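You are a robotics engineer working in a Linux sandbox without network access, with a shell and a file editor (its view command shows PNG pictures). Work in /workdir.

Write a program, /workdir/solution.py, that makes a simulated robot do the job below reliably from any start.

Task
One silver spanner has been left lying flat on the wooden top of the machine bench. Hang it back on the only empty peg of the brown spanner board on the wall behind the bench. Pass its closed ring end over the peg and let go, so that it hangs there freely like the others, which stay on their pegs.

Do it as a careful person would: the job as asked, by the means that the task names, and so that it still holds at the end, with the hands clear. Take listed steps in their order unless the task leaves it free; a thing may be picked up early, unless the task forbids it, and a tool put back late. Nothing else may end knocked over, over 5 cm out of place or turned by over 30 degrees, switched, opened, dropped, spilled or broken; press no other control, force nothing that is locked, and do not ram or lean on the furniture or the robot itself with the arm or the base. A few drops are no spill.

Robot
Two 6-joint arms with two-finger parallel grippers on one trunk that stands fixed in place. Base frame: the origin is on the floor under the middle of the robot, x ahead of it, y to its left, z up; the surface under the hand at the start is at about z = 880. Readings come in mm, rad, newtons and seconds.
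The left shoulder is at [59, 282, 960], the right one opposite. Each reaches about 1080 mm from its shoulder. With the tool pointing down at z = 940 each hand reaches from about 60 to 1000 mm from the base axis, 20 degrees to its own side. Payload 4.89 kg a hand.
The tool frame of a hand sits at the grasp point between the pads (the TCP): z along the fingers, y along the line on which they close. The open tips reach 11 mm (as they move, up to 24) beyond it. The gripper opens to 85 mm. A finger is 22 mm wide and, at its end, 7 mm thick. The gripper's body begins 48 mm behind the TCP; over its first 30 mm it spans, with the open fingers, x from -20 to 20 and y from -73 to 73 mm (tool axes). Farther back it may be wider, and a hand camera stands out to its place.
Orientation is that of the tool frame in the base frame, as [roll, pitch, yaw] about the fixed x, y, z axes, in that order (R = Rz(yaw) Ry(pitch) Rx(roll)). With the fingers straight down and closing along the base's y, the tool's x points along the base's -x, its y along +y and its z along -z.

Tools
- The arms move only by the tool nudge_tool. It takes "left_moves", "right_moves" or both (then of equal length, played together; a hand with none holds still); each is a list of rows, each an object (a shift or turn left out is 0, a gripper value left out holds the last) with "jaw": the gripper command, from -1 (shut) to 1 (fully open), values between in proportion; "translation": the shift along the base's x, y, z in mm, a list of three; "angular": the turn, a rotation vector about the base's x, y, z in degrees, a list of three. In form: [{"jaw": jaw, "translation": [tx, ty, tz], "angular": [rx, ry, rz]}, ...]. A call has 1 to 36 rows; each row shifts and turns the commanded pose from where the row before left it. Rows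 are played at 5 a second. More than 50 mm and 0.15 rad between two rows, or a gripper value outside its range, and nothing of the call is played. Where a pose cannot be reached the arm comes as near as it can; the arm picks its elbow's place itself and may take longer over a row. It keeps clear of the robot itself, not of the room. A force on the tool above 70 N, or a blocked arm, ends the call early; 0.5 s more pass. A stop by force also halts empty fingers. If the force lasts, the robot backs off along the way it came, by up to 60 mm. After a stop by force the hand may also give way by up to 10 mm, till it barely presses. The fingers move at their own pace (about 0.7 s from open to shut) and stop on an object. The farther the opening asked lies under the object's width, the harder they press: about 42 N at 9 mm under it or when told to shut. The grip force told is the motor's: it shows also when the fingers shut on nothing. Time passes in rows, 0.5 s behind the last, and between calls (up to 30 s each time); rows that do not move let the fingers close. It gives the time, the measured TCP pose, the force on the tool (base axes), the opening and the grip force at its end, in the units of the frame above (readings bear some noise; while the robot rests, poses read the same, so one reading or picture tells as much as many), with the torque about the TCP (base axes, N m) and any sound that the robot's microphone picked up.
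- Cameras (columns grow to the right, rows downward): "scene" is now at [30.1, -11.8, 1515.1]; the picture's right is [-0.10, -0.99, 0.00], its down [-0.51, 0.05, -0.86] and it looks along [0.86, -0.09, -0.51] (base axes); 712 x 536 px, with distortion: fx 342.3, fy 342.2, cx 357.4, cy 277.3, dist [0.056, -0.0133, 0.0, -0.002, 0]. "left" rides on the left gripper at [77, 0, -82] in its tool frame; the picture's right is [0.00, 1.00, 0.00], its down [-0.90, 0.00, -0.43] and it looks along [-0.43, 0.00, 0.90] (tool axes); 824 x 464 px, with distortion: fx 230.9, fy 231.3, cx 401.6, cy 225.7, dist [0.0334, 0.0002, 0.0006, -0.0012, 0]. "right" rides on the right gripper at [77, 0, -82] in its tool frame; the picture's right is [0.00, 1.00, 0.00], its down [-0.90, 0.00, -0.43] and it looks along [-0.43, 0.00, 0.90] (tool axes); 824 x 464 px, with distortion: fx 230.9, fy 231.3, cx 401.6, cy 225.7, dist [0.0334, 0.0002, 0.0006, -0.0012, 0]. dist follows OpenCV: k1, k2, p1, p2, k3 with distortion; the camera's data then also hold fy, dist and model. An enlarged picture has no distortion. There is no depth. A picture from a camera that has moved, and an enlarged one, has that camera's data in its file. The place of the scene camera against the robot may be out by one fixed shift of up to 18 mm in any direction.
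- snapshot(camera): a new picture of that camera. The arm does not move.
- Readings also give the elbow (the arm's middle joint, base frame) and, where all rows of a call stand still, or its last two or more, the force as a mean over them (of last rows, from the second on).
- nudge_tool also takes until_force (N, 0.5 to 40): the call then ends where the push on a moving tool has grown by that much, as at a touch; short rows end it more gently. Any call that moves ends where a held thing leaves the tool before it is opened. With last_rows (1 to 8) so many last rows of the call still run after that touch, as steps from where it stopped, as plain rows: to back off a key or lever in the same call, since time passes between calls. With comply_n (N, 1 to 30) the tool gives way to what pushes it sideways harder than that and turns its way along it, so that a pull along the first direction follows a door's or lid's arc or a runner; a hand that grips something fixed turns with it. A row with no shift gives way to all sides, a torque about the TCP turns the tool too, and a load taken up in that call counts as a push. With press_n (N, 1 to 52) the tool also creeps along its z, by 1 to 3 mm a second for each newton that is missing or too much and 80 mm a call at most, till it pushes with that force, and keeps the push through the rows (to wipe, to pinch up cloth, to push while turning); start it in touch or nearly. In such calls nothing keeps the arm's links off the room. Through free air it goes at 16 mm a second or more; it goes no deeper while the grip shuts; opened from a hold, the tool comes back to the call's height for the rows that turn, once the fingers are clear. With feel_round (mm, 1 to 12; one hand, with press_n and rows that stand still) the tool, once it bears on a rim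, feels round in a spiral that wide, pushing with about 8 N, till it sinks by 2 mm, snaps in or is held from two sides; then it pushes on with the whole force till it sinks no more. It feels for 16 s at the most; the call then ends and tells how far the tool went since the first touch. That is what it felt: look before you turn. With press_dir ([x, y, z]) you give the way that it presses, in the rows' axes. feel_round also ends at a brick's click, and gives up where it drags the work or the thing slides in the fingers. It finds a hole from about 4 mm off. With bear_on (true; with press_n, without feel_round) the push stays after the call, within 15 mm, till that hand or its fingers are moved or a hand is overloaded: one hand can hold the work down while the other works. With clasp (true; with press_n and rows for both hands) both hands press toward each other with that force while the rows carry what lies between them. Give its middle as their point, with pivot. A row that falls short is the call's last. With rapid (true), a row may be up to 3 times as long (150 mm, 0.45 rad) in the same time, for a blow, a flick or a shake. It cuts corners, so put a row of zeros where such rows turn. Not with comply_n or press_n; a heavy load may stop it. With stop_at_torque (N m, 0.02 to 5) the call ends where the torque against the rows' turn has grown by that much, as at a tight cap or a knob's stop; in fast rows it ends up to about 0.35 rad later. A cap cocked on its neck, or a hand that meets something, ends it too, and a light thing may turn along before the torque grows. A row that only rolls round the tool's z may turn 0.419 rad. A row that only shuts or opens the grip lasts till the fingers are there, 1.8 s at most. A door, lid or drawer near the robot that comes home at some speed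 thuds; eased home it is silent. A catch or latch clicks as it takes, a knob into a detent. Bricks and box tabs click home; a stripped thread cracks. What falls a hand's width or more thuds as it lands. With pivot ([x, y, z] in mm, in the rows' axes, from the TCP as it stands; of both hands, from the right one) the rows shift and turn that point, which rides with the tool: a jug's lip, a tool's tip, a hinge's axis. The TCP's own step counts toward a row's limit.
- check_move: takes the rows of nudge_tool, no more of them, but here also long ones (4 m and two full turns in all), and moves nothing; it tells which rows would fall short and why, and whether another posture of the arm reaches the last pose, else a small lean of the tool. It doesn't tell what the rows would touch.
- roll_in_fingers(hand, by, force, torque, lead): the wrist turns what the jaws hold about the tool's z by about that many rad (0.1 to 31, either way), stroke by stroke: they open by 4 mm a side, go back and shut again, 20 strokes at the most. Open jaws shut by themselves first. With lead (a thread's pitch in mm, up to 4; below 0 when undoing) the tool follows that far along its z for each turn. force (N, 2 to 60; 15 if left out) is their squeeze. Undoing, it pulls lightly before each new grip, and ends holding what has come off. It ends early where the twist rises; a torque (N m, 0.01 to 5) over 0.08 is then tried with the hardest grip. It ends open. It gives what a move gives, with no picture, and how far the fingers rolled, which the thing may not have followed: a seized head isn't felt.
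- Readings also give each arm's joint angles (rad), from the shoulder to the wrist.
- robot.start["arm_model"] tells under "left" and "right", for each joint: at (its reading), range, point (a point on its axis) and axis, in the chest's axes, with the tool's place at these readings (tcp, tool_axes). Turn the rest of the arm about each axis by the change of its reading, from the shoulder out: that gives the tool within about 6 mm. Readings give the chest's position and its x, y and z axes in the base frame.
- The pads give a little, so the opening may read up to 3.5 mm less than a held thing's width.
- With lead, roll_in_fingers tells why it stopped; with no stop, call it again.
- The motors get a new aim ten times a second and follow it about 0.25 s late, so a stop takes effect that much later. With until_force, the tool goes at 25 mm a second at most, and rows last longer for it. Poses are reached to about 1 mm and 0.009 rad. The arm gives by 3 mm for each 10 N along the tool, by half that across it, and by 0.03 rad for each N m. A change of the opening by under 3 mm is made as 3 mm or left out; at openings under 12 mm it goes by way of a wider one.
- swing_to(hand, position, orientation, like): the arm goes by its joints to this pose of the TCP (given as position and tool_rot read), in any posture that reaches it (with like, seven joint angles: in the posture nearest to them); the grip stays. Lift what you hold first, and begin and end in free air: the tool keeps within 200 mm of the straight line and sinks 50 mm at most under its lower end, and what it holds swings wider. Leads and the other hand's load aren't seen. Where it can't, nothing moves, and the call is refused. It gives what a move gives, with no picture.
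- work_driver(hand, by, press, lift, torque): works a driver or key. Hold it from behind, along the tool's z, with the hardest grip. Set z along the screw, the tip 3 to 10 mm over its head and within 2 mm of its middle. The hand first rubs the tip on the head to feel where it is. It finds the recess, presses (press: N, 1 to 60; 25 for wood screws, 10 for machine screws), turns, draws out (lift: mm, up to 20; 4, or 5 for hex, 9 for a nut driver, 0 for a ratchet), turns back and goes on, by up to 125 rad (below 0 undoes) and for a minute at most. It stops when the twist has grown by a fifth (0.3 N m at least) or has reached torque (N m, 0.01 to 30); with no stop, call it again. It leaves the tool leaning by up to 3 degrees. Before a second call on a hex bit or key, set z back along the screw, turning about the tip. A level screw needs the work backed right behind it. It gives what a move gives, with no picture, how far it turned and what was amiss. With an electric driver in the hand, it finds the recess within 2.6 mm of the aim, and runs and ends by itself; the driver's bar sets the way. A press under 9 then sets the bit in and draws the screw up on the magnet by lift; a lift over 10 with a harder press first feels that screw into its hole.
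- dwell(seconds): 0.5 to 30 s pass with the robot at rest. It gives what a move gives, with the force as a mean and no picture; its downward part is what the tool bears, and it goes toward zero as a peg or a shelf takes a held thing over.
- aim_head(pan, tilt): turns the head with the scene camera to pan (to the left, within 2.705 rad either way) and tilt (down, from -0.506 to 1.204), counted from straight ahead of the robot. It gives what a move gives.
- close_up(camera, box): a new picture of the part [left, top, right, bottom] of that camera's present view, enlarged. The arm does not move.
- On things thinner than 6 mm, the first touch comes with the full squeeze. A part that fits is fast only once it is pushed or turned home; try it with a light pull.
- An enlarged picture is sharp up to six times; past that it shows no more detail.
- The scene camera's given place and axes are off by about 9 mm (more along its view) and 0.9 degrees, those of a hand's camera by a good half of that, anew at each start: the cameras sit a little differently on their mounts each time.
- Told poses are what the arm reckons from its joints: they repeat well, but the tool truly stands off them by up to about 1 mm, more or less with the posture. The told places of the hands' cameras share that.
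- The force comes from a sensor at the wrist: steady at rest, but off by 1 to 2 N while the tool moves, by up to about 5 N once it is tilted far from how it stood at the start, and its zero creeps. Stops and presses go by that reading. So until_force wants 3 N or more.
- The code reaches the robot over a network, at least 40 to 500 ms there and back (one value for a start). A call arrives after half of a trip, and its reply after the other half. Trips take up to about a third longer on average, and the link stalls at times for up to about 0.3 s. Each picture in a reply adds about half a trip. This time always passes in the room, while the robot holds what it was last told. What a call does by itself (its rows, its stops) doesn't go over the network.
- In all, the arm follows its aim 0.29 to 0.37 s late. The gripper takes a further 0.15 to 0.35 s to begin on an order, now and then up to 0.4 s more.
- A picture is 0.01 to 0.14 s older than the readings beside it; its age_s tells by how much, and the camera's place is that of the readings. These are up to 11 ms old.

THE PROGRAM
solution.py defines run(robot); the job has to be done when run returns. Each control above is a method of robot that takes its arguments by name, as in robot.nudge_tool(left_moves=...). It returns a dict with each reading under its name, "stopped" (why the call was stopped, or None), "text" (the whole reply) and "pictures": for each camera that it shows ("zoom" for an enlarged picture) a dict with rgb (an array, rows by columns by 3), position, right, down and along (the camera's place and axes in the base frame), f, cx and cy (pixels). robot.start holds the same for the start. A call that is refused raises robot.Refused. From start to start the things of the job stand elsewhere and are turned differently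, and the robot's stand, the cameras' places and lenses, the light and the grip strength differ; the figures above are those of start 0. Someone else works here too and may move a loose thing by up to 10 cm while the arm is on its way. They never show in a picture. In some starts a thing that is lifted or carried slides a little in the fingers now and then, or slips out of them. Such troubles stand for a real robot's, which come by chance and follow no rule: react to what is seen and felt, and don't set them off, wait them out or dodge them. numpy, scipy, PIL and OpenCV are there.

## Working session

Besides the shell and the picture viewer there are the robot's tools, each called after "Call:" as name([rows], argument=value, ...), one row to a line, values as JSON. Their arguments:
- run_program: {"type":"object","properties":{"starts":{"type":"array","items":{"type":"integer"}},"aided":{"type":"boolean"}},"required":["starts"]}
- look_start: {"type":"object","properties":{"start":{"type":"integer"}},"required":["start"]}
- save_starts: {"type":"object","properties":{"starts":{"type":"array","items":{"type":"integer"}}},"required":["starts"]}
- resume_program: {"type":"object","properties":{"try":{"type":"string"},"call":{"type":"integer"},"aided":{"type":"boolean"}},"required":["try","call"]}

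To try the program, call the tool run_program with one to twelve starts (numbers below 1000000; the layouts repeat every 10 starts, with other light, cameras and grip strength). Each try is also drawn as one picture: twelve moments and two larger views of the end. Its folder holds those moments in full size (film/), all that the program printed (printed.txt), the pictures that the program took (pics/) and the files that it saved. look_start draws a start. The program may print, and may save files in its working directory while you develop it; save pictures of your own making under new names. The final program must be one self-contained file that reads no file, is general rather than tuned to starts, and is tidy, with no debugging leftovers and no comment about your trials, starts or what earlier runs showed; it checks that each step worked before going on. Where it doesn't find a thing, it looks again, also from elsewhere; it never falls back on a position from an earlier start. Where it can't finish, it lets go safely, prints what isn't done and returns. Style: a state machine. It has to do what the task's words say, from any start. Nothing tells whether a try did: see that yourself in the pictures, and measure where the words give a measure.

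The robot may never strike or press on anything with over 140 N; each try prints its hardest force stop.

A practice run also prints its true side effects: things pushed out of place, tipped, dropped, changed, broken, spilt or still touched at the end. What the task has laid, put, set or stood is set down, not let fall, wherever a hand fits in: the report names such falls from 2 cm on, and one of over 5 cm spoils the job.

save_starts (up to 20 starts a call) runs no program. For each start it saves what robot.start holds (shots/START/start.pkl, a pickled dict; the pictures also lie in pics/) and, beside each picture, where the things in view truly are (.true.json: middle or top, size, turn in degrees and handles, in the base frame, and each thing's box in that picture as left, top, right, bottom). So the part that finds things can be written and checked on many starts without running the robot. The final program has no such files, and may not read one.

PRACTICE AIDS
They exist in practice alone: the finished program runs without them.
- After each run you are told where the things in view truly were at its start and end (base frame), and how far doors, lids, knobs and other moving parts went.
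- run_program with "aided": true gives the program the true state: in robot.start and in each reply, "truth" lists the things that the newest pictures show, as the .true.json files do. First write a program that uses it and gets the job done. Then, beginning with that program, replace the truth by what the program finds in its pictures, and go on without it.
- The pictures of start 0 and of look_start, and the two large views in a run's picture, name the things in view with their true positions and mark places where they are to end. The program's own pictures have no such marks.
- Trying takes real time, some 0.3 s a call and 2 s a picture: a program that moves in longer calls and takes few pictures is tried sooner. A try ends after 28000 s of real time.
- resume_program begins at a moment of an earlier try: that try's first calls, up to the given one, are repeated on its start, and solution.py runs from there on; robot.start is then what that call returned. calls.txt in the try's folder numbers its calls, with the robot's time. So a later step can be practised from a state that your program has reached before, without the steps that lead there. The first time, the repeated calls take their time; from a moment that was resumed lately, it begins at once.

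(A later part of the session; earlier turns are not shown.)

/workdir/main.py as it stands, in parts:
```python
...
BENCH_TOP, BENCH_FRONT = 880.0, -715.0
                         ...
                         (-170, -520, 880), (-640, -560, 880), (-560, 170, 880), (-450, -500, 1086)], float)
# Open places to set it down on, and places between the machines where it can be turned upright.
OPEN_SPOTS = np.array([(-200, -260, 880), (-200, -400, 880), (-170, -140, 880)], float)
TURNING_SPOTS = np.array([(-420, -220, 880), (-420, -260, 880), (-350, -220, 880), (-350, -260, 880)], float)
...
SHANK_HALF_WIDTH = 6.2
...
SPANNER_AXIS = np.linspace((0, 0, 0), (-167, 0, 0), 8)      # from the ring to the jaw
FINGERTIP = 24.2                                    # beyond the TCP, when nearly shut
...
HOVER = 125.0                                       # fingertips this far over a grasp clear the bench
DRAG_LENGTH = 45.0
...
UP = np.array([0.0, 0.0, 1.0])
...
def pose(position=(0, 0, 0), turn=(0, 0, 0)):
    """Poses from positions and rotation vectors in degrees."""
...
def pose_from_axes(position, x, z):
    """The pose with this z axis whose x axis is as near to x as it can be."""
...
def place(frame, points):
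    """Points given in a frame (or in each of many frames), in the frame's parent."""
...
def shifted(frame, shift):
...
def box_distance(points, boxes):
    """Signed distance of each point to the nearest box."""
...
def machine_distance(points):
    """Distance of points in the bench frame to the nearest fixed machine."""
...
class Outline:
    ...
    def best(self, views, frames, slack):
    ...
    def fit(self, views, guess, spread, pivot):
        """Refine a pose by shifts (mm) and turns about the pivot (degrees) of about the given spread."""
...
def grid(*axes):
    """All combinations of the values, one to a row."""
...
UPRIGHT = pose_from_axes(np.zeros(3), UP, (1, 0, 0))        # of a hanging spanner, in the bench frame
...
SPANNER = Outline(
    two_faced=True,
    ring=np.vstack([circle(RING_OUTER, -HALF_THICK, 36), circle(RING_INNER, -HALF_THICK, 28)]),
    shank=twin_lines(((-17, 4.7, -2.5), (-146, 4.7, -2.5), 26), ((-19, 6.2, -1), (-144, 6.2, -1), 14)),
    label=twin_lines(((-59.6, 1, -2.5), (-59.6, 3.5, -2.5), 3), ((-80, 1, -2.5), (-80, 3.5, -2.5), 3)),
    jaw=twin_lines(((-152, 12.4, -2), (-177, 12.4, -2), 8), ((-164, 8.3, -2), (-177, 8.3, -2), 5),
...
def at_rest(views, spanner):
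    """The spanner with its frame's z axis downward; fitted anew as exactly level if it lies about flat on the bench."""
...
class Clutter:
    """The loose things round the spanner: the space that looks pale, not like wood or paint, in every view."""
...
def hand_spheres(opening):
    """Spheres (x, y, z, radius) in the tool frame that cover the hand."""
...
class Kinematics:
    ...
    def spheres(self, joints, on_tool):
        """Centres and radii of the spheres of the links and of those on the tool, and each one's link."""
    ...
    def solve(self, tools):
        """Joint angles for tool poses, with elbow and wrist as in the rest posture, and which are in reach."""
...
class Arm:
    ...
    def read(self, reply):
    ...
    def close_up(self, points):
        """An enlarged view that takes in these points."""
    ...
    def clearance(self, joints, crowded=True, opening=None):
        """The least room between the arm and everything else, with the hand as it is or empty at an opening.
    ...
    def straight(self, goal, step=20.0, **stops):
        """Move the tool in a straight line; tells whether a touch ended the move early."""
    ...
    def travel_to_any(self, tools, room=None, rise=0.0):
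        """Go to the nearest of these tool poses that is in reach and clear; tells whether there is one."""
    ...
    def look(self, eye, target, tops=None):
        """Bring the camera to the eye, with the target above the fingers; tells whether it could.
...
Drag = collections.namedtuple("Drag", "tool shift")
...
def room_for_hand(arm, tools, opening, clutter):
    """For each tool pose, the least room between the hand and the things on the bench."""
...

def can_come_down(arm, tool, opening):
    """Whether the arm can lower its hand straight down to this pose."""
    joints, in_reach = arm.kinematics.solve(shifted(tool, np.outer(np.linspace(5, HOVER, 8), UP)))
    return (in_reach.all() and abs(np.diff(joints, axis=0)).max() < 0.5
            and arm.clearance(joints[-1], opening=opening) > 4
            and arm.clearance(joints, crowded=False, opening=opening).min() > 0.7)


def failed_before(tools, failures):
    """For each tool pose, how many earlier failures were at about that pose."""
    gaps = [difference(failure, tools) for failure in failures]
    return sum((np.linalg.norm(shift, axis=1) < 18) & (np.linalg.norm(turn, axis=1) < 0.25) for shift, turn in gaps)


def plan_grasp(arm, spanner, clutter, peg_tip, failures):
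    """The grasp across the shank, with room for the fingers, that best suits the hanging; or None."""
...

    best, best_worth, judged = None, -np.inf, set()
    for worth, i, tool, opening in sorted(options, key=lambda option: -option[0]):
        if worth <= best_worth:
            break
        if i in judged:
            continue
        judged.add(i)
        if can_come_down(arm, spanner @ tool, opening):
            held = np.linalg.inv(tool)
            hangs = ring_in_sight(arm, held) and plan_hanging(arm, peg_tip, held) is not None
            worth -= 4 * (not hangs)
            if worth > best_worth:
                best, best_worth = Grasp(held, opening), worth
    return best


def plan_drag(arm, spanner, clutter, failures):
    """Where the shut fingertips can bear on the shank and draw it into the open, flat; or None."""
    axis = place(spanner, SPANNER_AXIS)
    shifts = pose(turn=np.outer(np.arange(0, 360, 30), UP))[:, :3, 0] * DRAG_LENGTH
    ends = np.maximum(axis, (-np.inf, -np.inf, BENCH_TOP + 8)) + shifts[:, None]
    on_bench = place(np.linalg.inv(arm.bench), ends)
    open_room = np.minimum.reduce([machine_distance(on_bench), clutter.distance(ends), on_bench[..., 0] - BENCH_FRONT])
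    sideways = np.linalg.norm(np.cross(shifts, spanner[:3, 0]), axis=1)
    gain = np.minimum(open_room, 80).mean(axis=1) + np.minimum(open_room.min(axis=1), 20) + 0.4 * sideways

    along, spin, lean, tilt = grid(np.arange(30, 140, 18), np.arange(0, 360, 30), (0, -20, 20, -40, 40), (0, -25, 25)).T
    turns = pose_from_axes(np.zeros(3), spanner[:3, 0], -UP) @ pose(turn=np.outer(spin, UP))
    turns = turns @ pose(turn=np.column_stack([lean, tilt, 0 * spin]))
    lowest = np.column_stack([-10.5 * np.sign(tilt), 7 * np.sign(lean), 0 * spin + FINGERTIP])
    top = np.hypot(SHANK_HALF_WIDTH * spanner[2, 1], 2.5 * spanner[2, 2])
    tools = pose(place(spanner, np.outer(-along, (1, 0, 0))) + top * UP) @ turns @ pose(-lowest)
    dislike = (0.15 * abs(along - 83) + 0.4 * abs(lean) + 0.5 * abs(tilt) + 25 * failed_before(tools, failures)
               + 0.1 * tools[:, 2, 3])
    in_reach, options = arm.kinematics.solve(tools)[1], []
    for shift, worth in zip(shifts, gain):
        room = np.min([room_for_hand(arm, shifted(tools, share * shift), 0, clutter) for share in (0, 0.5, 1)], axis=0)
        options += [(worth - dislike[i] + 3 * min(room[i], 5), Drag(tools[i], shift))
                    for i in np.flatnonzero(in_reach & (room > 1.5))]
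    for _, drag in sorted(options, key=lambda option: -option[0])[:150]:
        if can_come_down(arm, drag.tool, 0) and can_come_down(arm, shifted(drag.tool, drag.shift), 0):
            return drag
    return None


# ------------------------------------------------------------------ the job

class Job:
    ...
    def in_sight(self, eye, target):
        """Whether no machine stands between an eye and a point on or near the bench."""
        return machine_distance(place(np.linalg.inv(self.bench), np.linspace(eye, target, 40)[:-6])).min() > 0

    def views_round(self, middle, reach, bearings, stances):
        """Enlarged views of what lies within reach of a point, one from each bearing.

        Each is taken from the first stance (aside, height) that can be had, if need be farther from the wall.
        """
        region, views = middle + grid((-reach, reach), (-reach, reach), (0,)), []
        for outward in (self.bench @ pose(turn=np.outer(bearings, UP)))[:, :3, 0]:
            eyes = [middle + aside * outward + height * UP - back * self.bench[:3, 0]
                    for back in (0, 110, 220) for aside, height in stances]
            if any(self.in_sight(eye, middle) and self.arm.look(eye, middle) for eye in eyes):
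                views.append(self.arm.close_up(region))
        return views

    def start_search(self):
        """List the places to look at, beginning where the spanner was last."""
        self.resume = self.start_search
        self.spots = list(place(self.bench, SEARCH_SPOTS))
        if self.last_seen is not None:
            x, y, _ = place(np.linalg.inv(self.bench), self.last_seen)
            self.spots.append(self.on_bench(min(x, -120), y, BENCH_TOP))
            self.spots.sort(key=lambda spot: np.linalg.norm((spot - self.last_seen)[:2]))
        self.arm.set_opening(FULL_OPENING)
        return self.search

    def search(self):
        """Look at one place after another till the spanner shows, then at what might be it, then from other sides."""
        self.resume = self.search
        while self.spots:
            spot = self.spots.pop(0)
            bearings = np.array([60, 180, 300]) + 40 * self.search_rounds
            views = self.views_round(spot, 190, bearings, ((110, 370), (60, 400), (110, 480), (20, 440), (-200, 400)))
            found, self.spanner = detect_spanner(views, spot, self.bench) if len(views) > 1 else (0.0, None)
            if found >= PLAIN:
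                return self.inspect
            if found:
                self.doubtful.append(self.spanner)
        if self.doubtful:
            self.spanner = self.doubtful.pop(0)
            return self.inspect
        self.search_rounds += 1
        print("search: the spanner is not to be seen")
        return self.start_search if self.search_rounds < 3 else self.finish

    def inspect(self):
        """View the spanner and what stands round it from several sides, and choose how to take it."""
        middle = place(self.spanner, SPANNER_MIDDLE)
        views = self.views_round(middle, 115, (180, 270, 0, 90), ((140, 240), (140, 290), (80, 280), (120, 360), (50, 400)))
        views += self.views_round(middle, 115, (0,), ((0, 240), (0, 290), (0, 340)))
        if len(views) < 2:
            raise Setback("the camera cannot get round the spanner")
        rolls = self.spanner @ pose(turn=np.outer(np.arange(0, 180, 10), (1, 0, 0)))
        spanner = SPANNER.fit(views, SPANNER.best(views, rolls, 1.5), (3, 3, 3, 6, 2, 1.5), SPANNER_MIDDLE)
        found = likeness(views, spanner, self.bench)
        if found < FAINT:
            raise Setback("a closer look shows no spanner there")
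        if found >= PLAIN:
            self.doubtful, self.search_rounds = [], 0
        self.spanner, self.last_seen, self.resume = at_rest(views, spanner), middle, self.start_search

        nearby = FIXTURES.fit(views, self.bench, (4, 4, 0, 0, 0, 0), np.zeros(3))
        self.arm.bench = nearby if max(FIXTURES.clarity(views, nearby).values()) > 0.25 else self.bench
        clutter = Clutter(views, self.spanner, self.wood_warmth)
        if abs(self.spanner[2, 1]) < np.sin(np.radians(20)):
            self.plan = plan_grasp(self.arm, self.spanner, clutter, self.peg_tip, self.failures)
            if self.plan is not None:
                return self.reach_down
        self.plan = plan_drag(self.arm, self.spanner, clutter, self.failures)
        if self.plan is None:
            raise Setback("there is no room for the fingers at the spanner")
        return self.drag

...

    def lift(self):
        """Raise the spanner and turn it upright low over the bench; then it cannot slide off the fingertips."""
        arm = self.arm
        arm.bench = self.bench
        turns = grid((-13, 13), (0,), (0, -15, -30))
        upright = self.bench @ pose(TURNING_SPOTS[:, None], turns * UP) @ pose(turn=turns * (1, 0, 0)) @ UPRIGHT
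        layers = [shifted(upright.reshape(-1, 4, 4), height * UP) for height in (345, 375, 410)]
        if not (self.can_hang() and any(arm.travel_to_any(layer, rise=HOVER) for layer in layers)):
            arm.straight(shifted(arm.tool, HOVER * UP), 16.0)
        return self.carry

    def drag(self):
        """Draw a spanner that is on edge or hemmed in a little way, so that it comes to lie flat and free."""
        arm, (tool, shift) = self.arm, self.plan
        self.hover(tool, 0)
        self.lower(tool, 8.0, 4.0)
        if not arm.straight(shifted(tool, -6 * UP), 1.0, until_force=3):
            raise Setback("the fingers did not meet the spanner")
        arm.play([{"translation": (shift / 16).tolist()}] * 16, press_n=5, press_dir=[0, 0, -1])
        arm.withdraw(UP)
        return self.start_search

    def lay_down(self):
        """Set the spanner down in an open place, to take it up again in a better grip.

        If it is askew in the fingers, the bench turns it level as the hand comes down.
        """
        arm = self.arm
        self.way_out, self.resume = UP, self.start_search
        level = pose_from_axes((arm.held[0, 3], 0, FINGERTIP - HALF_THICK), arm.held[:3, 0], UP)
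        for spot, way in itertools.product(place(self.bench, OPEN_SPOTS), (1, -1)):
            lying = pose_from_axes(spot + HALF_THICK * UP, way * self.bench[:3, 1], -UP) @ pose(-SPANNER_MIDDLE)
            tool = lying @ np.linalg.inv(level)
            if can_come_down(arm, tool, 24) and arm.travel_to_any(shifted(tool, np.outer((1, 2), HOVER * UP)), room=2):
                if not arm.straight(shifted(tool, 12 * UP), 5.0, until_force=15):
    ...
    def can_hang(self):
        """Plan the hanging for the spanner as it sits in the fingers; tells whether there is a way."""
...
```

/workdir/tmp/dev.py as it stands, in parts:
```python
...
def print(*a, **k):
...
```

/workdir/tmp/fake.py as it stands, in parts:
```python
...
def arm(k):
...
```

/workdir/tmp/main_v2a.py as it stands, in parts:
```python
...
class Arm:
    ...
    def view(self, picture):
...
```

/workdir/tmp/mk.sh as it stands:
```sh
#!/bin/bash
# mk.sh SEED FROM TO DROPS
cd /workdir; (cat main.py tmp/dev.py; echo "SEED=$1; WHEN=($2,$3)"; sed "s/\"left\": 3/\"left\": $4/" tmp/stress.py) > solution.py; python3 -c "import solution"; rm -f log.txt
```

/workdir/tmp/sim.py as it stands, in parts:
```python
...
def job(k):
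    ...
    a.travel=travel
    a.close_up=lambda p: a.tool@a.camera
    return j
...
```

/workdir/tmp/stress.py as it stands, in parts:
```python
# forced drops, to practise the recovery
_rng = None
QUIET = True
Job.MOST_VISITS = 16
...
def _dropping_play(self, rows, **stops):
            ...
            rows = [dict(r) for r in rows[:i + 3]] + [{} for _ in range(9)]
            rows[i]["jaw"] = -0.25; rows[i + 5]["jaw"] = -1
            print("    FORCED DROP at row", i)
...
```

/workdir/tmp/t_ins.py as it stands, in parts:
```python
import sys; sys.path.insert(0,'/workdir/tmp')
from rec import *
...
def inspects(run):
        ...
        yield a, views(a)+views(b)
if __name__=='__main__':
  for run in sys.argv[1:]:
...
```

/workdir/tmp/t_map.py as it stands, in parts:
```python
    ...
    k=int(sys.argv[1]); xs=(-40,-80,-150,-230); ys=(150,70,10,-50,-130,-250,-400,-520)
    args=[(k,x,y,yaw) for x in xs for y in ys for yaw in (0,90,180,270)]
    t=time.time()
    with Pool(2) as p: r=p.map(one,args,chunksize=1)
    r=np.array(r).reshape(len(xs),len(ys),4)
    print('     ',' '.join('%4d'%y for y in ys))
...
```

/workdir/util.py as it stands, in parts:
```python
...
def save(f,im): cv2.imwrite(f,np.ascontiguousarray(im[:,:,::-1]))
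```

```bash
cd /workdir && cat > tmp/t_case.py <<'E'
import sys; sys.path.insert(0,'/workdir/tmp')
from t_ins import *
from fake import arm
import time
def case(run,n,k):
    r,v=list(inspects(run))[n]
    a,bench,tip=arm(k); a.bench=r['bench']; a.mount=r['mount']; a.opening=85.
    rolls=r['guess']@M.pose(turn=np.outer(np.arange(0,180,10),(1,0,0)))
    f=M.at_rest(v,M.SPANNER.fit(v,M.SPANNER.best(v,rolls,1.5),(3,3,3,6,2,1.5),M.SPANNER_MIDDLE))
    return a,f,M.Clutter(v,f,r['wood']),r,v
class Free:
    def distance(s,p): return np.full(p.shape[:-1],np.inf)
def why(arm,tool,opening):
    j,ok=arm.kinematics.solve(M.shifted(tool,np.outer(np.linspace(5,M.HOVER,8),M.UP)))
    return ok.astype(int), abs(np.diff(j,axis=0)).max().round(2), arm.clearance(j[-1],opening=opening).round(1), arm.clearance(j,crowded=False,opening=opening).min().round(1), j[-1]
if __name__=='__main__':
    a,f,c,r,v=case(sys.argv[1],int(sys.argv[2]),int(sys.argv[3]))
    print(M.place(f,M.SPANNER_MIDDLE),f[:3,0],len(v))
    for L in (40,70,96,130):
        for flip in (0,180):
            tool=f@M.pose((-L,0,3.5))@M.pose(turn=(0,0,flip))@M.pose(-M.FINGERTIP*M.UP)
            print(L,flip,M.room_for_hand(a,tool[None],24,c).round(1),M.room_for_hand(a,tool[None],24,Free()).round(1),*why(a,tool,24))
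    for cl in (c,Free()):
        t=time.time(); print(M.plan_grasp(a,f,cl,r['peg_tip'],[]), M.plan_drag(a,f,cl,[]), time.time()-t)
    util.save('tmp/c.png',np.repeat((255*(c.field<0).sum(axis=2)/55).clip(0,255).astype(np.uint8)[::-1,::-1,None],3,2))
E
python3 tmp/t_case.py 023_start3 8 3
```

```text
[858.11  -6.37 883.5 ] [-0.27  0.96  0.  ] 5
40 0 [74.1] [74.1] [0 0 0 0 0 0 0 0] 1.4 -397.8 -402.3 [ 0.35  1.93  0.2  -1.13  1.49  0.22]
40 180 [74.1] [74.1] [0 0 0 0 0 0 0 0] 1.4 -397.8 -402.3 [ 0.35  1.93  0.2  -1.13  1.49 -0.03]
70 0 [65.9] [65.9] [0 0 0 0 0 0 0 0] 1.35 -389.7 -389.7 [ 0.33  1.93  0.2  -1.13  1.52  0.19]
70 180 [65.9] [65.9] [0 0 0 0 0 0 0 0] 1.35 -389.7 -389.7 [ 0.33  1.93  0.2  -1.13  1.52 -0.06]
96 0 [58.9] [58.9] [1 0 0 0 0 0 0 0] 2.17 -391.9 -391.9 [ 0.31  1.93  0.2  -1.13  1.56  0.15]
96 180 [58.9] [58.9] [1 0 0 0 0 0 0 0] 2.17 -391.9 -391.9 [ 0.31  1.93  0.2  -1.13  1.56 -0.1 ]
130 0 [49.6] [49.6] [1 1 1 0 0 0 0 0] 0.12 -146.8 -77.0 [0.28 1.28 0.2  1.   1.57 1.54]
130 180 [49.6] [49.6] [1 1 1 0 0 0 0 0] 0.12 -146.8 -77.0 [ 0.28  1.28  0.2   1.    1.57 -1.54]
None None 19.649113655090332
None None 17.86617922782898
```

```bash
cd /workdir && python3 - <<'E'
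s=open('main.py').read()
def rep(a,b,n=1):
    global s
    assert s.count(a)==n,(a,s.count(a))
    s=s.replace(a,b)
def between(a,b,new):
    global s
    i=s.index(a); j=s.index(b,i); s=s[:i]+new+s[j:]
between('def can_come_down(','def failed_before(','''def can_come_down(arm, tools, opening):
    """For each tool pose, whether the arm can lower its hand straight down to it."""
    ways = shifted(np.reshape(tools, (-1, 1, 4, 4)), np.outer(np.linspace(5, HOVER, 6), UP))
    joints, in_reach = arm.kinematics.solve(ways.reshape(-1, 4, 4))
    joints = joints.reshape(len(ways), -1, 6)
    able = in_reach.reshape(len(ways), -1).all(axis=1) & (abs(np.diff(joints, axis=1)).max(axis=(1, 2)) < 0.5)
    able[able] = arm.clearance(joints[able, -1], opening=opening) > 4
    able[able] = arm.clearance(joints[able], crowded=False, opening=opening).min(axis=1) > 0.7
    return able


''')
rep('if can_come_down(arm, spanner @ tool, opening):','if can_come_down(arm, spanner @ tool, opening)[0]:')
rep('if can_come_down(arm, tool, 24) and arm.travel_to_any(shifted(tool, np.outer((1, 2), HOVER * UP)), room=2):',
    'above = shifted(tool, np.outer((1, 2), HOVER * UP))\n            if can_come_down(arm, tool, 24)[0] and arm.travel_to_any(above, room=2):')
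between('def plan_drag(','# ------------------------------------------------------------------ the job','''def rate_shifts(arm, spanner, clutter, shifts):
    """How much good it would do to draw the spanner by each shift: into the open, and toward easy reach."""
    ends = np.maximum(place(spanner, SPANNER_AXIS), (-np.inf, -np.inf, BENCH_TOP + 8)) + shifts[:, None]
    on_bench = place(np.linalg.inv(arm.bench), ends)
    open_room = np.minimum.reduce([machine_distance(on_bench), clutter.distance(ends), on_bench[..., 0] - BENCH_FRONT])
    astray = np.linalg.norm(on_bench.mean(axis=1)[:, None] - np.vstack([OPEN_SPOTS[:2], TURNING_SPOTS]), axis=-1)
    sideways = np.linalg.norm(np.cross(shifts, spanner[:3, 0]), axis=1) * abs(spanner[2, 1])    # topples it
    return (np.minimum(open_room, 60).mean(axis=1) + np.minimum(open_room.min(axis=1), 20)
            + 0.5 * sideways - 0.5 * astray.min(axis=1))


def plan_drag(arm, spanner, clutter, failures):
    """Where the shut fingertips can bear on the shank and draw it into the open, flat; or None."""
    slants = [(0, 0)] + [(lean, 0) for lean in (-40, -20, 20, 40)] + [(0, tilt) for tilt in (-58, -40, -20, 20, 40, 58)]
    along, spin, slant = grid(np.arange(20, 150, 21), np.arange(0, 360, 30), range(len(slants))).T
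    lean, tilt = np.array(slants)[slant.astype(int)].T
    turns = pose_from_axes(np.zeros(3), spanner[:3, 0], -UP) @ pose(turn=np.outer(spin, UP))
    turns = turns @ pose(turn=np.column_stack([lean, tilt, 0 * spin]))
    lowest = np.column_stack([-10.5 * np.sign(tilt), 7 * np.sign(lean), 0 * spin + FINGERTIP])
    top = np.hypot(SHANK_HALF_WIDTH * spanner[2, 1], 2.5 * spanner[2, 2])
    tools = pose(place(spanner, np.outer(-along, (1, 0, 0))) + top * UP) @ turns @ pose(-lowest)
    dislike = (0.15 * abs(along - 83) + 0.3 * abs(lean + tilt) + 25 * failed_before(tools, failures)
               + 0.1 * tools[:, 2, 3])
    usable = can_come_down(arm, tools, 0)
    tools, dislike = tools[usable], dislike[usable]

    shifts, options = pose(turn=np.outer(np.arange(0, 360, 30), UP))[:, :3, 0] * DRAG_LENGTH, []
    for shift, worth in zip(shifts, rate_shifts(arm, spanner, clutter, shifts)):
        room = np.min([room_for_hand(arm, shifted(tools, share * shift), 0, clutter) for share in (0, 0.5, 1)], axis=0)
        options += [(worth - dislike[i] + 3 * min(room[i], 5), Drag(tools[i], shift))
                    for i in np.flatnonzero(room > 1.5)]
    options.sort(key=lambda option: -option[0])
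    return next((drag for _, drag in options[:150] if can_come_down(arm, shifted(drag.tool, drag.shift), 0)[0]), None)


''')
between('    def views_round(','    def start_search(','''    def views_round(self, middle, reach, stances):
        """Enlarged views of what lies within reach of a point, from as near to each stance as the camera gets."""
        def eyes_at(rows):
            bearing, aside, height = np.transpose(rows)
            outward = (self.bench @ pose(turn=np.outer(bearing, UP)))[:, :3, 0]
            return middle + aside[:, None] * outward + height[:, None] * UP

        region, views = middle + grid((-reach, reach), (-reach, reach), (0,)), []
        others = eyes_at(grid(np.arange(0, 360, 30), (70, 140, 220, 300), (240, 290, 350, 420, 490)))
        others = [eye for eye in others if self.in_sight(eye, middle)]
        for wish in eyes_at(stances):
            eyes = [wish] * self.in_sight(wish, middle) + sorted(others, key=lambda eye: np.linalg.norm(eye - wish))[:60]
            eyes = [eye for eye in eyes if all(np.linalg.norm(eye - view.origin) > 90 for view in views)]
            if any(self.arm.look(eye, middle) for eye in eyes):
                views.append(self.arm.close_up(region))
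        return views

''')
rep('''        return machine_distance(place(np.linalg.inv(self.bench), np.linspace(eye, target, 40)[:-6])).min() > 0
''','''        room = machine_distance(place(np.linalg.inv(self.bench), np.linspace(eye, target, 40)[:-6]))
        return bool(room[0] > 50 and room.min() > 0)
''')
rep('''        """Whether no machine stands between an eye and a point on or near the bench."""''','''        """Whether there is room for an eye, and no machine between it and a point on or near the bench."""''')
rep('''            bearings = np.array([60, 180, 300]) + 40 * self.search_rounds
            views = self.views_round(spot, 190, bearings, ((110, 370), (60, 400), (110, 480), (20, 440), (-200, 400)))
''','''            views = self.views_round(spot, 190, SEARCH_STANCES + (40 * self.search_rounds, 0, 0))
''')
between('        views = self.views_round(middle, 115, (180','        if len(views) < 2:','''        views = self.views_round(middle, 115, CLOSE_STANCES)
''')
rep('''# Open places to set''','''# From where the camera looks at a place: bearing in degrees, distance aside, height.
SEARCH_STANCES = np.array([(60, 110, 370), (180, 110, 370), (300, 110, 370)])
CLOSE_STANCES = np.array([(180, 140, 240), (270, 140, 240), (0, 140, 240), (90, 140, 240), (0, 0, 240)])
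# Open places to set''')
open('main.py','w').write(s)

s=open('tmp/sim.py').read()
s=s.replace("a.close_up=lambda p: a.tool@a.camera","a.close_up=lambda p: type('V',(),dict(origin=(a.tool@a.camera)[:3,3]))")
s=s[:s.index("if __name__")]+'''if __name__=='__main__':
  for k in (3,5,7):
    j=job(k); a=j.arm
    for rnd in (0,1):
        for spot in M.place(j.bench,M.SEARCH_SPOTS):
            t=time.time(); v=j.views_round(spot,190,M.SEARCH_STANCES+(40*rnd,0,0))
            print(len(v),'(%.0f)'%(time.time()-t),end=' ')
        print()
    for p in ((-657,-160),(-600,-150),(-400,-150),(-217,-7),(-63,11),(-130,-154),(-265,-53),(-200,100),(-40,-300)):
        mid=M.place(j.bench,(*p,883)); t=time.time(); v=j.views_round(mid,115,M.CLOSE_STANCES)
        print(p,'%.0fs'%(time.time()-t),*[((x.origin-mid)@j.bench[:3,:3]).round().astype(int).tolist() for x in v])
    print(k,'routes',len(a.trace),'max t',max(t for *_,t in a.trace), np.bincount([len(r) for _,r,_ in a.trace]))
'''
open('tmp/sim.py','w').write(s)
E
OMP_NUM_THREADS=1 python3 tmp/sim.py & OMP_NUM_THREADS=1 python3 tmp/t_case.py 023_start3 8 3 | tail -10; wait
```

```text
130 0 [49.6] [49.6] [1 1 1 0 0 0 0 0] 0.12 -146.8 -77.0 [0.28 1.28 0.2  1.   1.57 1.54]
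130 180 [49.6] [49.6] [1 1 1 0 0 0 0 0] 0.12 -146.8 -77.0 [ 0.28  1.28  0.2   1.    1.57 -1.54]
None Drag(tool=array([[  0.97,  -0.23,   0.08, 857.69],
       [ -0.25,  -0.91,   0.33,  -8.01],
       [  0.  ,  -0.34,  -0.94, 911.13],
       [  0.  ,   0.  ,   0.  ,   1.  ]]), shift=array([-22.5 , -38.97,   0.  ])) 16.06183385848999
None Drag(tool=array([[  0.97,  -0.23,   0.08, 857.69],
       [ -0.25,  -0.91,   0.33,  -8.01],
       [  0.  ,  -0.34,  -0.94, 911.13],
       [  0.  ,   0.  ,   0.  ,   1.  ]]), shift=array([-22.5 , -38.97,   0.  ])) 14.70153260231018
3 (0) 3 (0) 3 (0) 2 (3) 3 (0) 3 (0) 3 (2) 3 (1) 
3 (1) 3 (0) 3 (0) 2 (3) 3 (0) 3 (0) 3 (2) 3 (1) 
(-657, -160) 1s [-70, 0, 240] [0, -140, 240] [140, 0, 240] [0, 140, 240] [61, 35, 290]
(-600, -150) 1s [-140, 0, 240] [0, -140, 240] [140, 0, 240] [0, 140, 240] [0, 0, 240]
(-400, -150) 0s [-140, 0, 240] [0, -140, 240] [140, 0, 240] [61, 35, 290] [-35, -61, 290]
(-217, -7) 4s [-35, -61, 290] [70, -121, 240] [70, -121, 350] [-70, -121, 350]
(-63, 11) 4s [-121, -70, 240] [0, -220, 240] [-70, -121, 350] [-110, -191, 240]
(-130, -154) 1s [-140, 0, 240] [0, -140, 240] [-35, 61, 240] [-35, 61, 350] [-35, -61, 290]
(-265, -53) 2s [-121, -70, 240] [0, -140, 240] [61, -35, 290] [-35, -61, 290] [-70, -121, 350]
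(-200, 100) 6s [0, -140, 290] [0, -220, 350]
(-40, -300) 0s [-140, 0, 240] [-70, -121, 240] [-35, 61, 240] [-110, 191, 240] [-61, -35, 290]
3 routes 86 max t 0.8331375122070312 [ 0 72 10  3  1]
3 (0) 3 (0) 3 (0) 2 (3) 3 (0) 3 (0) 3 (2) 3 (1) 
3 (1) 3 (0) 3 (0) 2 (3) 3 (0) 3 (1) 3 (1) 3 (1) 
(-657, -160) 1s [-140, 0, 240] [0, -140, 240] [140, 0, 240] [0, 140, 240] [0, 0, 240]
(-600, -150) 1s [-140, 0, 240] [0, -140, 240] [140, 0, 240] [0, 140, 240] [0, 0, 240]
(-400, -150) 0s [-140, 0, 240] [0, -140, 240] [140, 0, 240] [61, 35, 290] [-35, -61, 290]
(-217, -7) 3s [-35, -61, 290] [70, -121, 240] [35, -61, 350] [-70, -121, 350]
(-63, 11) 3s [-140, 0, 290] [-70, -121, 240] [0, -220, 240] [-121, -70, 350]
(-130, -154) 1s [-140, 0, 240] [0, -140, 240] [-35, 61, 240] [-35, 61, 350] [-61, -35, 290]
(-265, -53) 2s [-121, -70, 240] [0, -140, 240] [121, -70, 240] [35, -61, 290] [-35, -61, 350]
(-200, 100) 6s [0, -140, 290] [0, -220, 350]
(-40, -300) 0s [-140, 0, 240] [-70, -121, 240] [-35, 61, 240] [-110, 191, 240] [-61, -35, 290]
5 routes 86 max t 0.7061278820037842 [ 0 58 22  5  1]
3 (0) 3 (0) 3 (0) 2 (2) 3 (0) 3 (0) 3 (3) 3 (1) 
3 (1) 3 (0) 3 (0) 2 (2) 3 (0) 3 (0) 3 (2) 3 (1) 
(-657, -160) 0s [-140, 0, 240] [0, -140, 240] [140, 0, 240] [0, 140, 240] [0, 0, 240]
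(-600, -150) 1s [-140, 0, 240] [0, -140, 240] [140, 0, 240] [0, 140, 240] [0, 0, 240]
(-400, -150) 0s [-140, 0, 240] [0, -140, 240] [140, 0, 240] [61, 35, 290] [-35, -61, 290]
(-217, -7) 3s [-35, -61, 290] [0, -140, 240] [61, -35, 240] [35, -61, 350]
(-63, 11) 2s [-121, -70, 240] [0, -140, 240] [-35, -61, 290] [-121, -70, 350]
(-130, -154) 1s [-140, 0, 240] [0, -140, 240] [0, 70, 240] [-35, 61, 350] [-35, -61, 290]
(-265, -53) 2s [-121, -70, 240] [0, -140, 240] [121, -70, 240] [-35, -61, 290] [35, -61, 350]
(-200, 100) 5s [0, -70, 290] [70, -121, 240]
(-40, -300) 1s [-140, 0, 240] [-70, -121, 240] [-35, 61, 240] [-110, 190, 240] [-61, -35, 290]
7 routes 86 max t 1.9657647609710693 [ 0 68 12  4  1  1]
```

```bash
cd /workdir && python3 - <<'E'
s=open('main.py').read()
a='[(180, 140, 240), (270, 140, 240), (0, 140, 240), (90, 140, 240), (0, 0, 240)]'
assert a in s
s=s.replace(a,'[(0, 0, 240), (180, 140, 240), (270, 140, 240), (0, 140, 240), (90, 140, 240)]')
open('main.py','w').write(s)
E
sed -i 's/for yaw in (0,90,180,270)/for yaw in (0,90)/; s/len(ys),4)/len(ys),2)/; s/%4d/%4d/; s/'"''"'.join(c) for c in row/"  "+"".join(c) for c in row/' tmp/t_map.py; OMP_NUM_THREADS=1 OPENBLAS_NUM_THREADS=1 timeout 570 python3 tmp/t_map.py 0
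```

```text
       150   70   10  -50 -130 -250 -400 -520
  -40    .    .    .    .    .    .    d    d
  -80    .    .    .    .    d    g    G    G
 -150   ..   ..   .d   GG   GG   GG   gG   GG
 -230   ..    g    G    G    G   GG   gG   GG
57.40834856033325
```

```bash
cd /workdir && cat > tmp/t_why.py <<'E'
import sys; sys.path.insert(0,'/workdir/tmp')
from fake import *
k,x,y,yaw=map(int,sys.argv[1:5])
a,bench,tip=arm(k); a.opening=85.
h=np.radians(yaw); UP=M.UP; pose=M.pose
spanner=bench@M.pose_from_axes((x,y,883.5),(np.cos(h),np.sin(h),0),-M.UP)@M.pose(-M.SPANNER_MIDDLE)
slants = [(0, 0)] + [(lean, 0) for lean in (-40, -20, 20, 40)] + [(0, tilt) for tilt in (-58, -40, -20, 20, 40, 58)]
along, spin, slant = M.grid(np.arange(20, 150, 21), np.arange(0, 360, 30), range(len(slants))).T
lean, tilt = np.array(slants)[slant.astype(int)].T
turns = M.pose_from_axes(np.zeros(3), spanner[:3, 0], -UP) @ pose(turn=np.outer(spin, UP))
turns = turns @ pose(turn=np.column_stack([lean, tilt, 0 * spin]))
lowest = np.column_stack([-10.5 * np.sign(tilt), 7 * np.sign(lean), 0 * spin + M.FINGERTIP])
tools = pose(M.place(spanner, np.outer(-along, (1, 0, 0))) + 2.5 * UP) @ turns @ pose(-lowest)
j0,ok0=a.kinematics.solve(tools); j1,ok1=a.kinematics.solve(M.shifted(tools,125*UP))
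c0=a.clearance(j0,crowded=False,opening=0); c1=a.clearance(j1,opening=0)
print(ok0.sum(),(ok0&ok1).sum(),(ok0&ok1&(c0>0.7)).sum(),(ok0&ok1&(c1>4)).sum(), M.can_come_down(a,tools,0).sum())
for i in np.flatnonzero(ok0&ok1)[::6][:14]:
    cen,rad,link=a.kinematics.spheres(j0[i],M.hand_spheres(0)); b=M.place(np.linalg.inv(bench),cen)
    r=np.minimum(M.machine_distance(b),np.where(link<5,M.box_distance(b,M.CROWDED_BOXES),1e9))-rad; w=r.argmin()
    print(along[i],lean[i],tilt[i],tools[i,:3,2],'%.0f %.0f'%(c0[i],c1[i]),link[w],b[w].round(),rad[w])
E
python3 tmp/t_why.py 0 -80 -50 90;  python3 tmp/t_why.py 0 -40 -250 90
```

```text
182 116 0 40 0
20.0 0 58 [ 0.42  0.73 -0.53] -83 -26 2 [-425. -391. 1053.] 50.0
20.0 0 -58 [ 0.85  0.   -0.53] -84 -78 3 [-363.  -29.  936.] 45.0
41.0 40 0 [ 0.56  0.32 -0.77] -37 0 2 [-453. -338. 1097.] 50.0
41.0 -40 0 [ 0.32  0.56 -0.77] -55 -45 2 [-380. -364. 1081.] 50.0
62.0 0 58 [ 0.85  0.   -0.53] -85 -61 3 [-363.  -67.  935.] 45.0
62.0 0 -58 [ 0.73  0.42 -0.53] -90 -12 3 [-332. -165.  930.] 45.0
83.0 -40 0 [ 0.64 -0.   -0.77] -23 -22 2 [-507. -334. 1111.] 50.0
83.0 40 0 [ 0.32  0.56 -0.77] -52 -6 2 [-342. -381. 1083.] 50.0
83.0 0 -58 [ 0.73  0.42 -0.53] -90 -22 3 [-333. -185.  930.] 45.0
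104.0 -40 0 [ 0.64 -0.   -0.77] -21 -4 2 [-468. -326. 1108.] 50.0
104.0 0 58 [ 0.85  0.   -0.53] -86 -29 3 [-364. -106.  934.] 45.0
104.0 0 -40 [ 0.32  0.56 -0.77] -47 6 2 [-345. -396. 1089.] 50.0
104.0 -40 0 [ 0.56  0.32 -0.77] -50 27 2 [-377. -349. 1086.] 50.0
125.0 0 40 [ 0.64  0.   -0.77] -22 15 2 [-427. -321. 1100.] 50.0
316 224 5 86 0
20.0 -40 0 [ 0.64 -0.   -0.77] -49 24 2 [-369. -375. 1087.] 50.0
20.0 0 40 [ 0.64  0.   -0.77] -48 12 2 [-367. -375. 1088.] 50.0
20.0 40 0 [ 0.64  0.   -0.77] -49 24 2 [-369. -375. 1087.] 50.0
20.0 0 -58 [ 0.85  0.   -0.53] -88 -23 3 [-325. -210.  932.] 45.0
41.0 -40 0 [ 0.64 -0.   -0.77] -45 29 2 [-372. -391. 1091.] 50.0
41.0 0 40 [ 0.64  0.   -0.77] -44 12 2 [-370. -391. 1092.] 50.0
41.0 40 0 [ 0.64  0.   -0.77] -45 29 2 [-372. -391. 1091.] 50.0
41.0 0 -58 [ 0.85  0.   -0.53] -89 -24 2 [-388. -384. 1035.] 50.0
62.0 -40 0 [ 0.64 -0.   -0.77] -43 29 2 [-333. -396. 1073.] 50.0
62.0 0 40 [ 0.56  0.32 -0.77] -37 12 2 [-369. -470. 1099.] 50.0
62.0 0 58 [ 0.73 -0.42 -0.53] -70 -4 3 [-314. -155.  950.] 45.0
62.0 0 -58 [ 0.42  0.73 -0.53] -64 -8 3 [-246. -422.  956.] 45.0
62.0 0 -40 [ 0.64  0.   -0.77] -42 24 2 [-373. -408. 1094.] 50.0
83.0 -40 0 [ 0.64 -0.   -0.77] -46 29 2 [-336. -413. 1075.] 50.0
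```

```bash
cd /workdir && grep -n "" runs/023_start3/log.txt | sed -n '30,46p' | cut -c1-190; echo; grep -n "" runs/022_start0/log.txt | grep -B4 -A3 "LAY_DOWN" | cut -c1-190;  echo; grep -h "measure_held" runs/02*/log.txt | cut -c1-120
```

```text
30:REACH_DOWN TAKE LIFT     route [ 639.  -72. 1225.] z-0.00 (0.0s)
31:CARRY     route [ 857.  -56. 1463.] z-0.00 (0.0s)
32:    measure_held 76.6 [20.3  0.  20.8] [ 0.1 -1.5 -0.4] (0.8s)
33:CARRY LAY_DOWN     route [ 773. -117. 1122.] z-0.69 [ 789.  -49. 1029.] z-1.00 (1.6s)
34:    FORCED DROP at row 6
35:lay_down: the spanner has slipped in the fingers
36:RECOVER     recover tool [ 858.  -70. 1303.] w 0.0 last [ 856.  -25. 1256.] (0.1s)
37:START_SEARCH     detect_spanner 3 [856. -25. 880.] -> 0.56 [840.9  27.8 880.9] x[-0.54  0.84  0.01] roll 1 (13.9s)
38:INSPECT     at_rest 4 [841.3  28.1 882.1] x[-0.54  0.84  0.01] roll -4 [ 0.66  0.59 -0.38  0.6   0.68] (0.5s)
39:    plan_grasp bench [987.6 148.3] None (17.7s)
40:    plan_drag [840.  28. 911.] z[ 0.3  -0.16 -0.94] x[0.46 0.89 0.  ] [-39. -23.   0.] (6.5s)
41:    inspect TRUE [[842.0, 29.0, 883.0], -147.0, 180, [879.0, 887.0]] (28.0s)
42:DRAG START_SEARCH     detect_spanner 3 [841.  28. 880.] -> 0.56 [803.5   5.  881. ] x[-0.54  0.84  0.01] roll -1 (12.4s)
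43:INSPECT     at_rest 4 [803.4   5.4 881.6] x[-0.54  0.84  0.02] roll 1 [ 0.68  0.58 -0.39  0.56  0.68] (0.5s)
44:    plan_grasp bench [989.6 149.3] [94.3  0.   6. ] [ 0. 10.  0.] 24.4 (3.0s)
45:    inspect TRUE [[804.0, 6.0, 883.0], -147.0, 180, [879.0, 887.0]] (6.4s)
46:REACH_DOWN TAKE LIFT     route [ 812. -136. 1208.] z-0.33 [ 639. -112. 1225.] z-0.00 (0.8s)

19:START_SEARCH     detect_spanner 3 [620. -74. 880.] -> 0.57 [ 803.5 -123.3  883.7] x[0.99 0.13 0.  ] roll 2 (7.4s)
20:INSPECT     at_rest 5 [ 803.7 -122.8  884.7] x[0.99 0.14 0.  ] roll -1 [ 0.76  0.64 -0.32  0.6   0.75] (0.4s)
21:    plan_grasp bench [986.9 149.4] [-96.   -0.   20.7] [  -0.   -0. -180.] 24.4 (7.5s)
22:    inspect TRUE [[803.0, -122.0, 883.0], 98.0, 180, [879.0, 887.0]] (10.2s)
23:REACH_DOWN TAKE LIFT CARRY LAY_DOWN     route [ 788. -124. 1029.] z-1.00 (0.0s)
24:    FORCED DROP at row 12
25:lay_down: the spanner has slipped in the fingers
26:RECOVER     recover tool [ 788. -123. 1029.] w 0.0 last [ 788. -110. 1007.] (0.0s)

    measure_held 0.6 [96.6  0.1 21.8] [-0.4 -0.1 -0.4] (0.2s)
THREAD     measure_held 0.1 [96.6  0.1 21.9] [-0.2 -0.  -0.4] (0.2s)
    measure_held 1.5 [97.1 -0.1 22.3] [ 0.2 -1.2 -0.4] (0.3s)
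THREAD     measure_held 0.1 [97.1 -0.1 22.4] [ 0.  -0.3 -0.3] (0.3s)
    measure_held 1.3 [96.   0.1 21.6] [-0.1 -2.3 -0.1] (0.3s)
THREAD     measure_held 0.2 [96.   0.1 21.8] [-0.1 -1.9 -0.3] (0.3s)
    measure_held 1.8 [96.4  0.3 23.1] [ 0.  -1.2  0.5] (0.3s)
    measure_held 76.6 [20.3  0.  20.8] [ 0.1 -1.5 -0.4] (0.8s)
    measure_held 1.7 [92.3  0.2 21.9] [-0.5  0.1  0.4] (0.3s)
THREAD     measure_held 0.2 [92.2  0.1 21.7] [ 0.1 -0.1  0.3] (0.4s)
```

```bash
cd /workdir && python3 - <<'E'
s=open('main.py').read()
def rep(a,b,n=1):
    global s
    assert s.count(a)==n,(a,s.count(a))
    s=s.replace(a,b)
def between(a,b,new):
    global s
    i=s.index(a); j=s.index(b,i); s=s[:i]+new+s[j:]
between('    def lift(self):','    def drag(self):','''    def hold_upright(self, rise=0.0):
        """Bring the hand to where it holds the spanner upright, low over the bench; tells whether it could."""
        turns = grid((-13, 13), (0,), (0, -15, -30))
        tools = self.bench @ pose(TURNING_SPOTS[:, None], turns * UP) @ pose(turn=turns * (1, 0, 0)) @ UPRIGHT
        return any(self.arm.travel_to_any(shifted(tools.reshape(-1, 4, 4), height * UP), rise=rise)
                   for height in (345, 375, 410))

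    def lift(self):
        """Raise the spanner and turn it upright; then it cannot slide off the fingertips."""
        arm = self.arm
        arm.bench = self.bench
        if not (self.can_hang() and self.hold_upright(rise=HOVER)):
            arm.straight(shifted(arm.tool, HOVER * UP), 16.0)
        return self.carry

''')
rep('''        self.way_out, self.resume = UP, self.start_search
        level =''','''        self.way_out, self.resume = UP, self.start_search
        if arm.tool[2, 3] > BENCH_TOP + 420:
            self.hold_upright()
        level =''')
open('main.py','w').write(s)
s=open('tmp/stress.py').read()
s=s.replace('''rows[i]["jaw"] = -0.25; rows[i + 5]["jaw"] = -1''','''rows[i]["jaw"] = JAW; rows[i + 5]["jaw"] = -1''').replace('_rng = None','_rng = None\nJAW = -0.25',1)
open('tmp/stress.py','w').write(s)
E
tmp/mk.sh 4 45 90 2; echo "JAW=-0.63" >> solution.py
```

```text
(no output)
```

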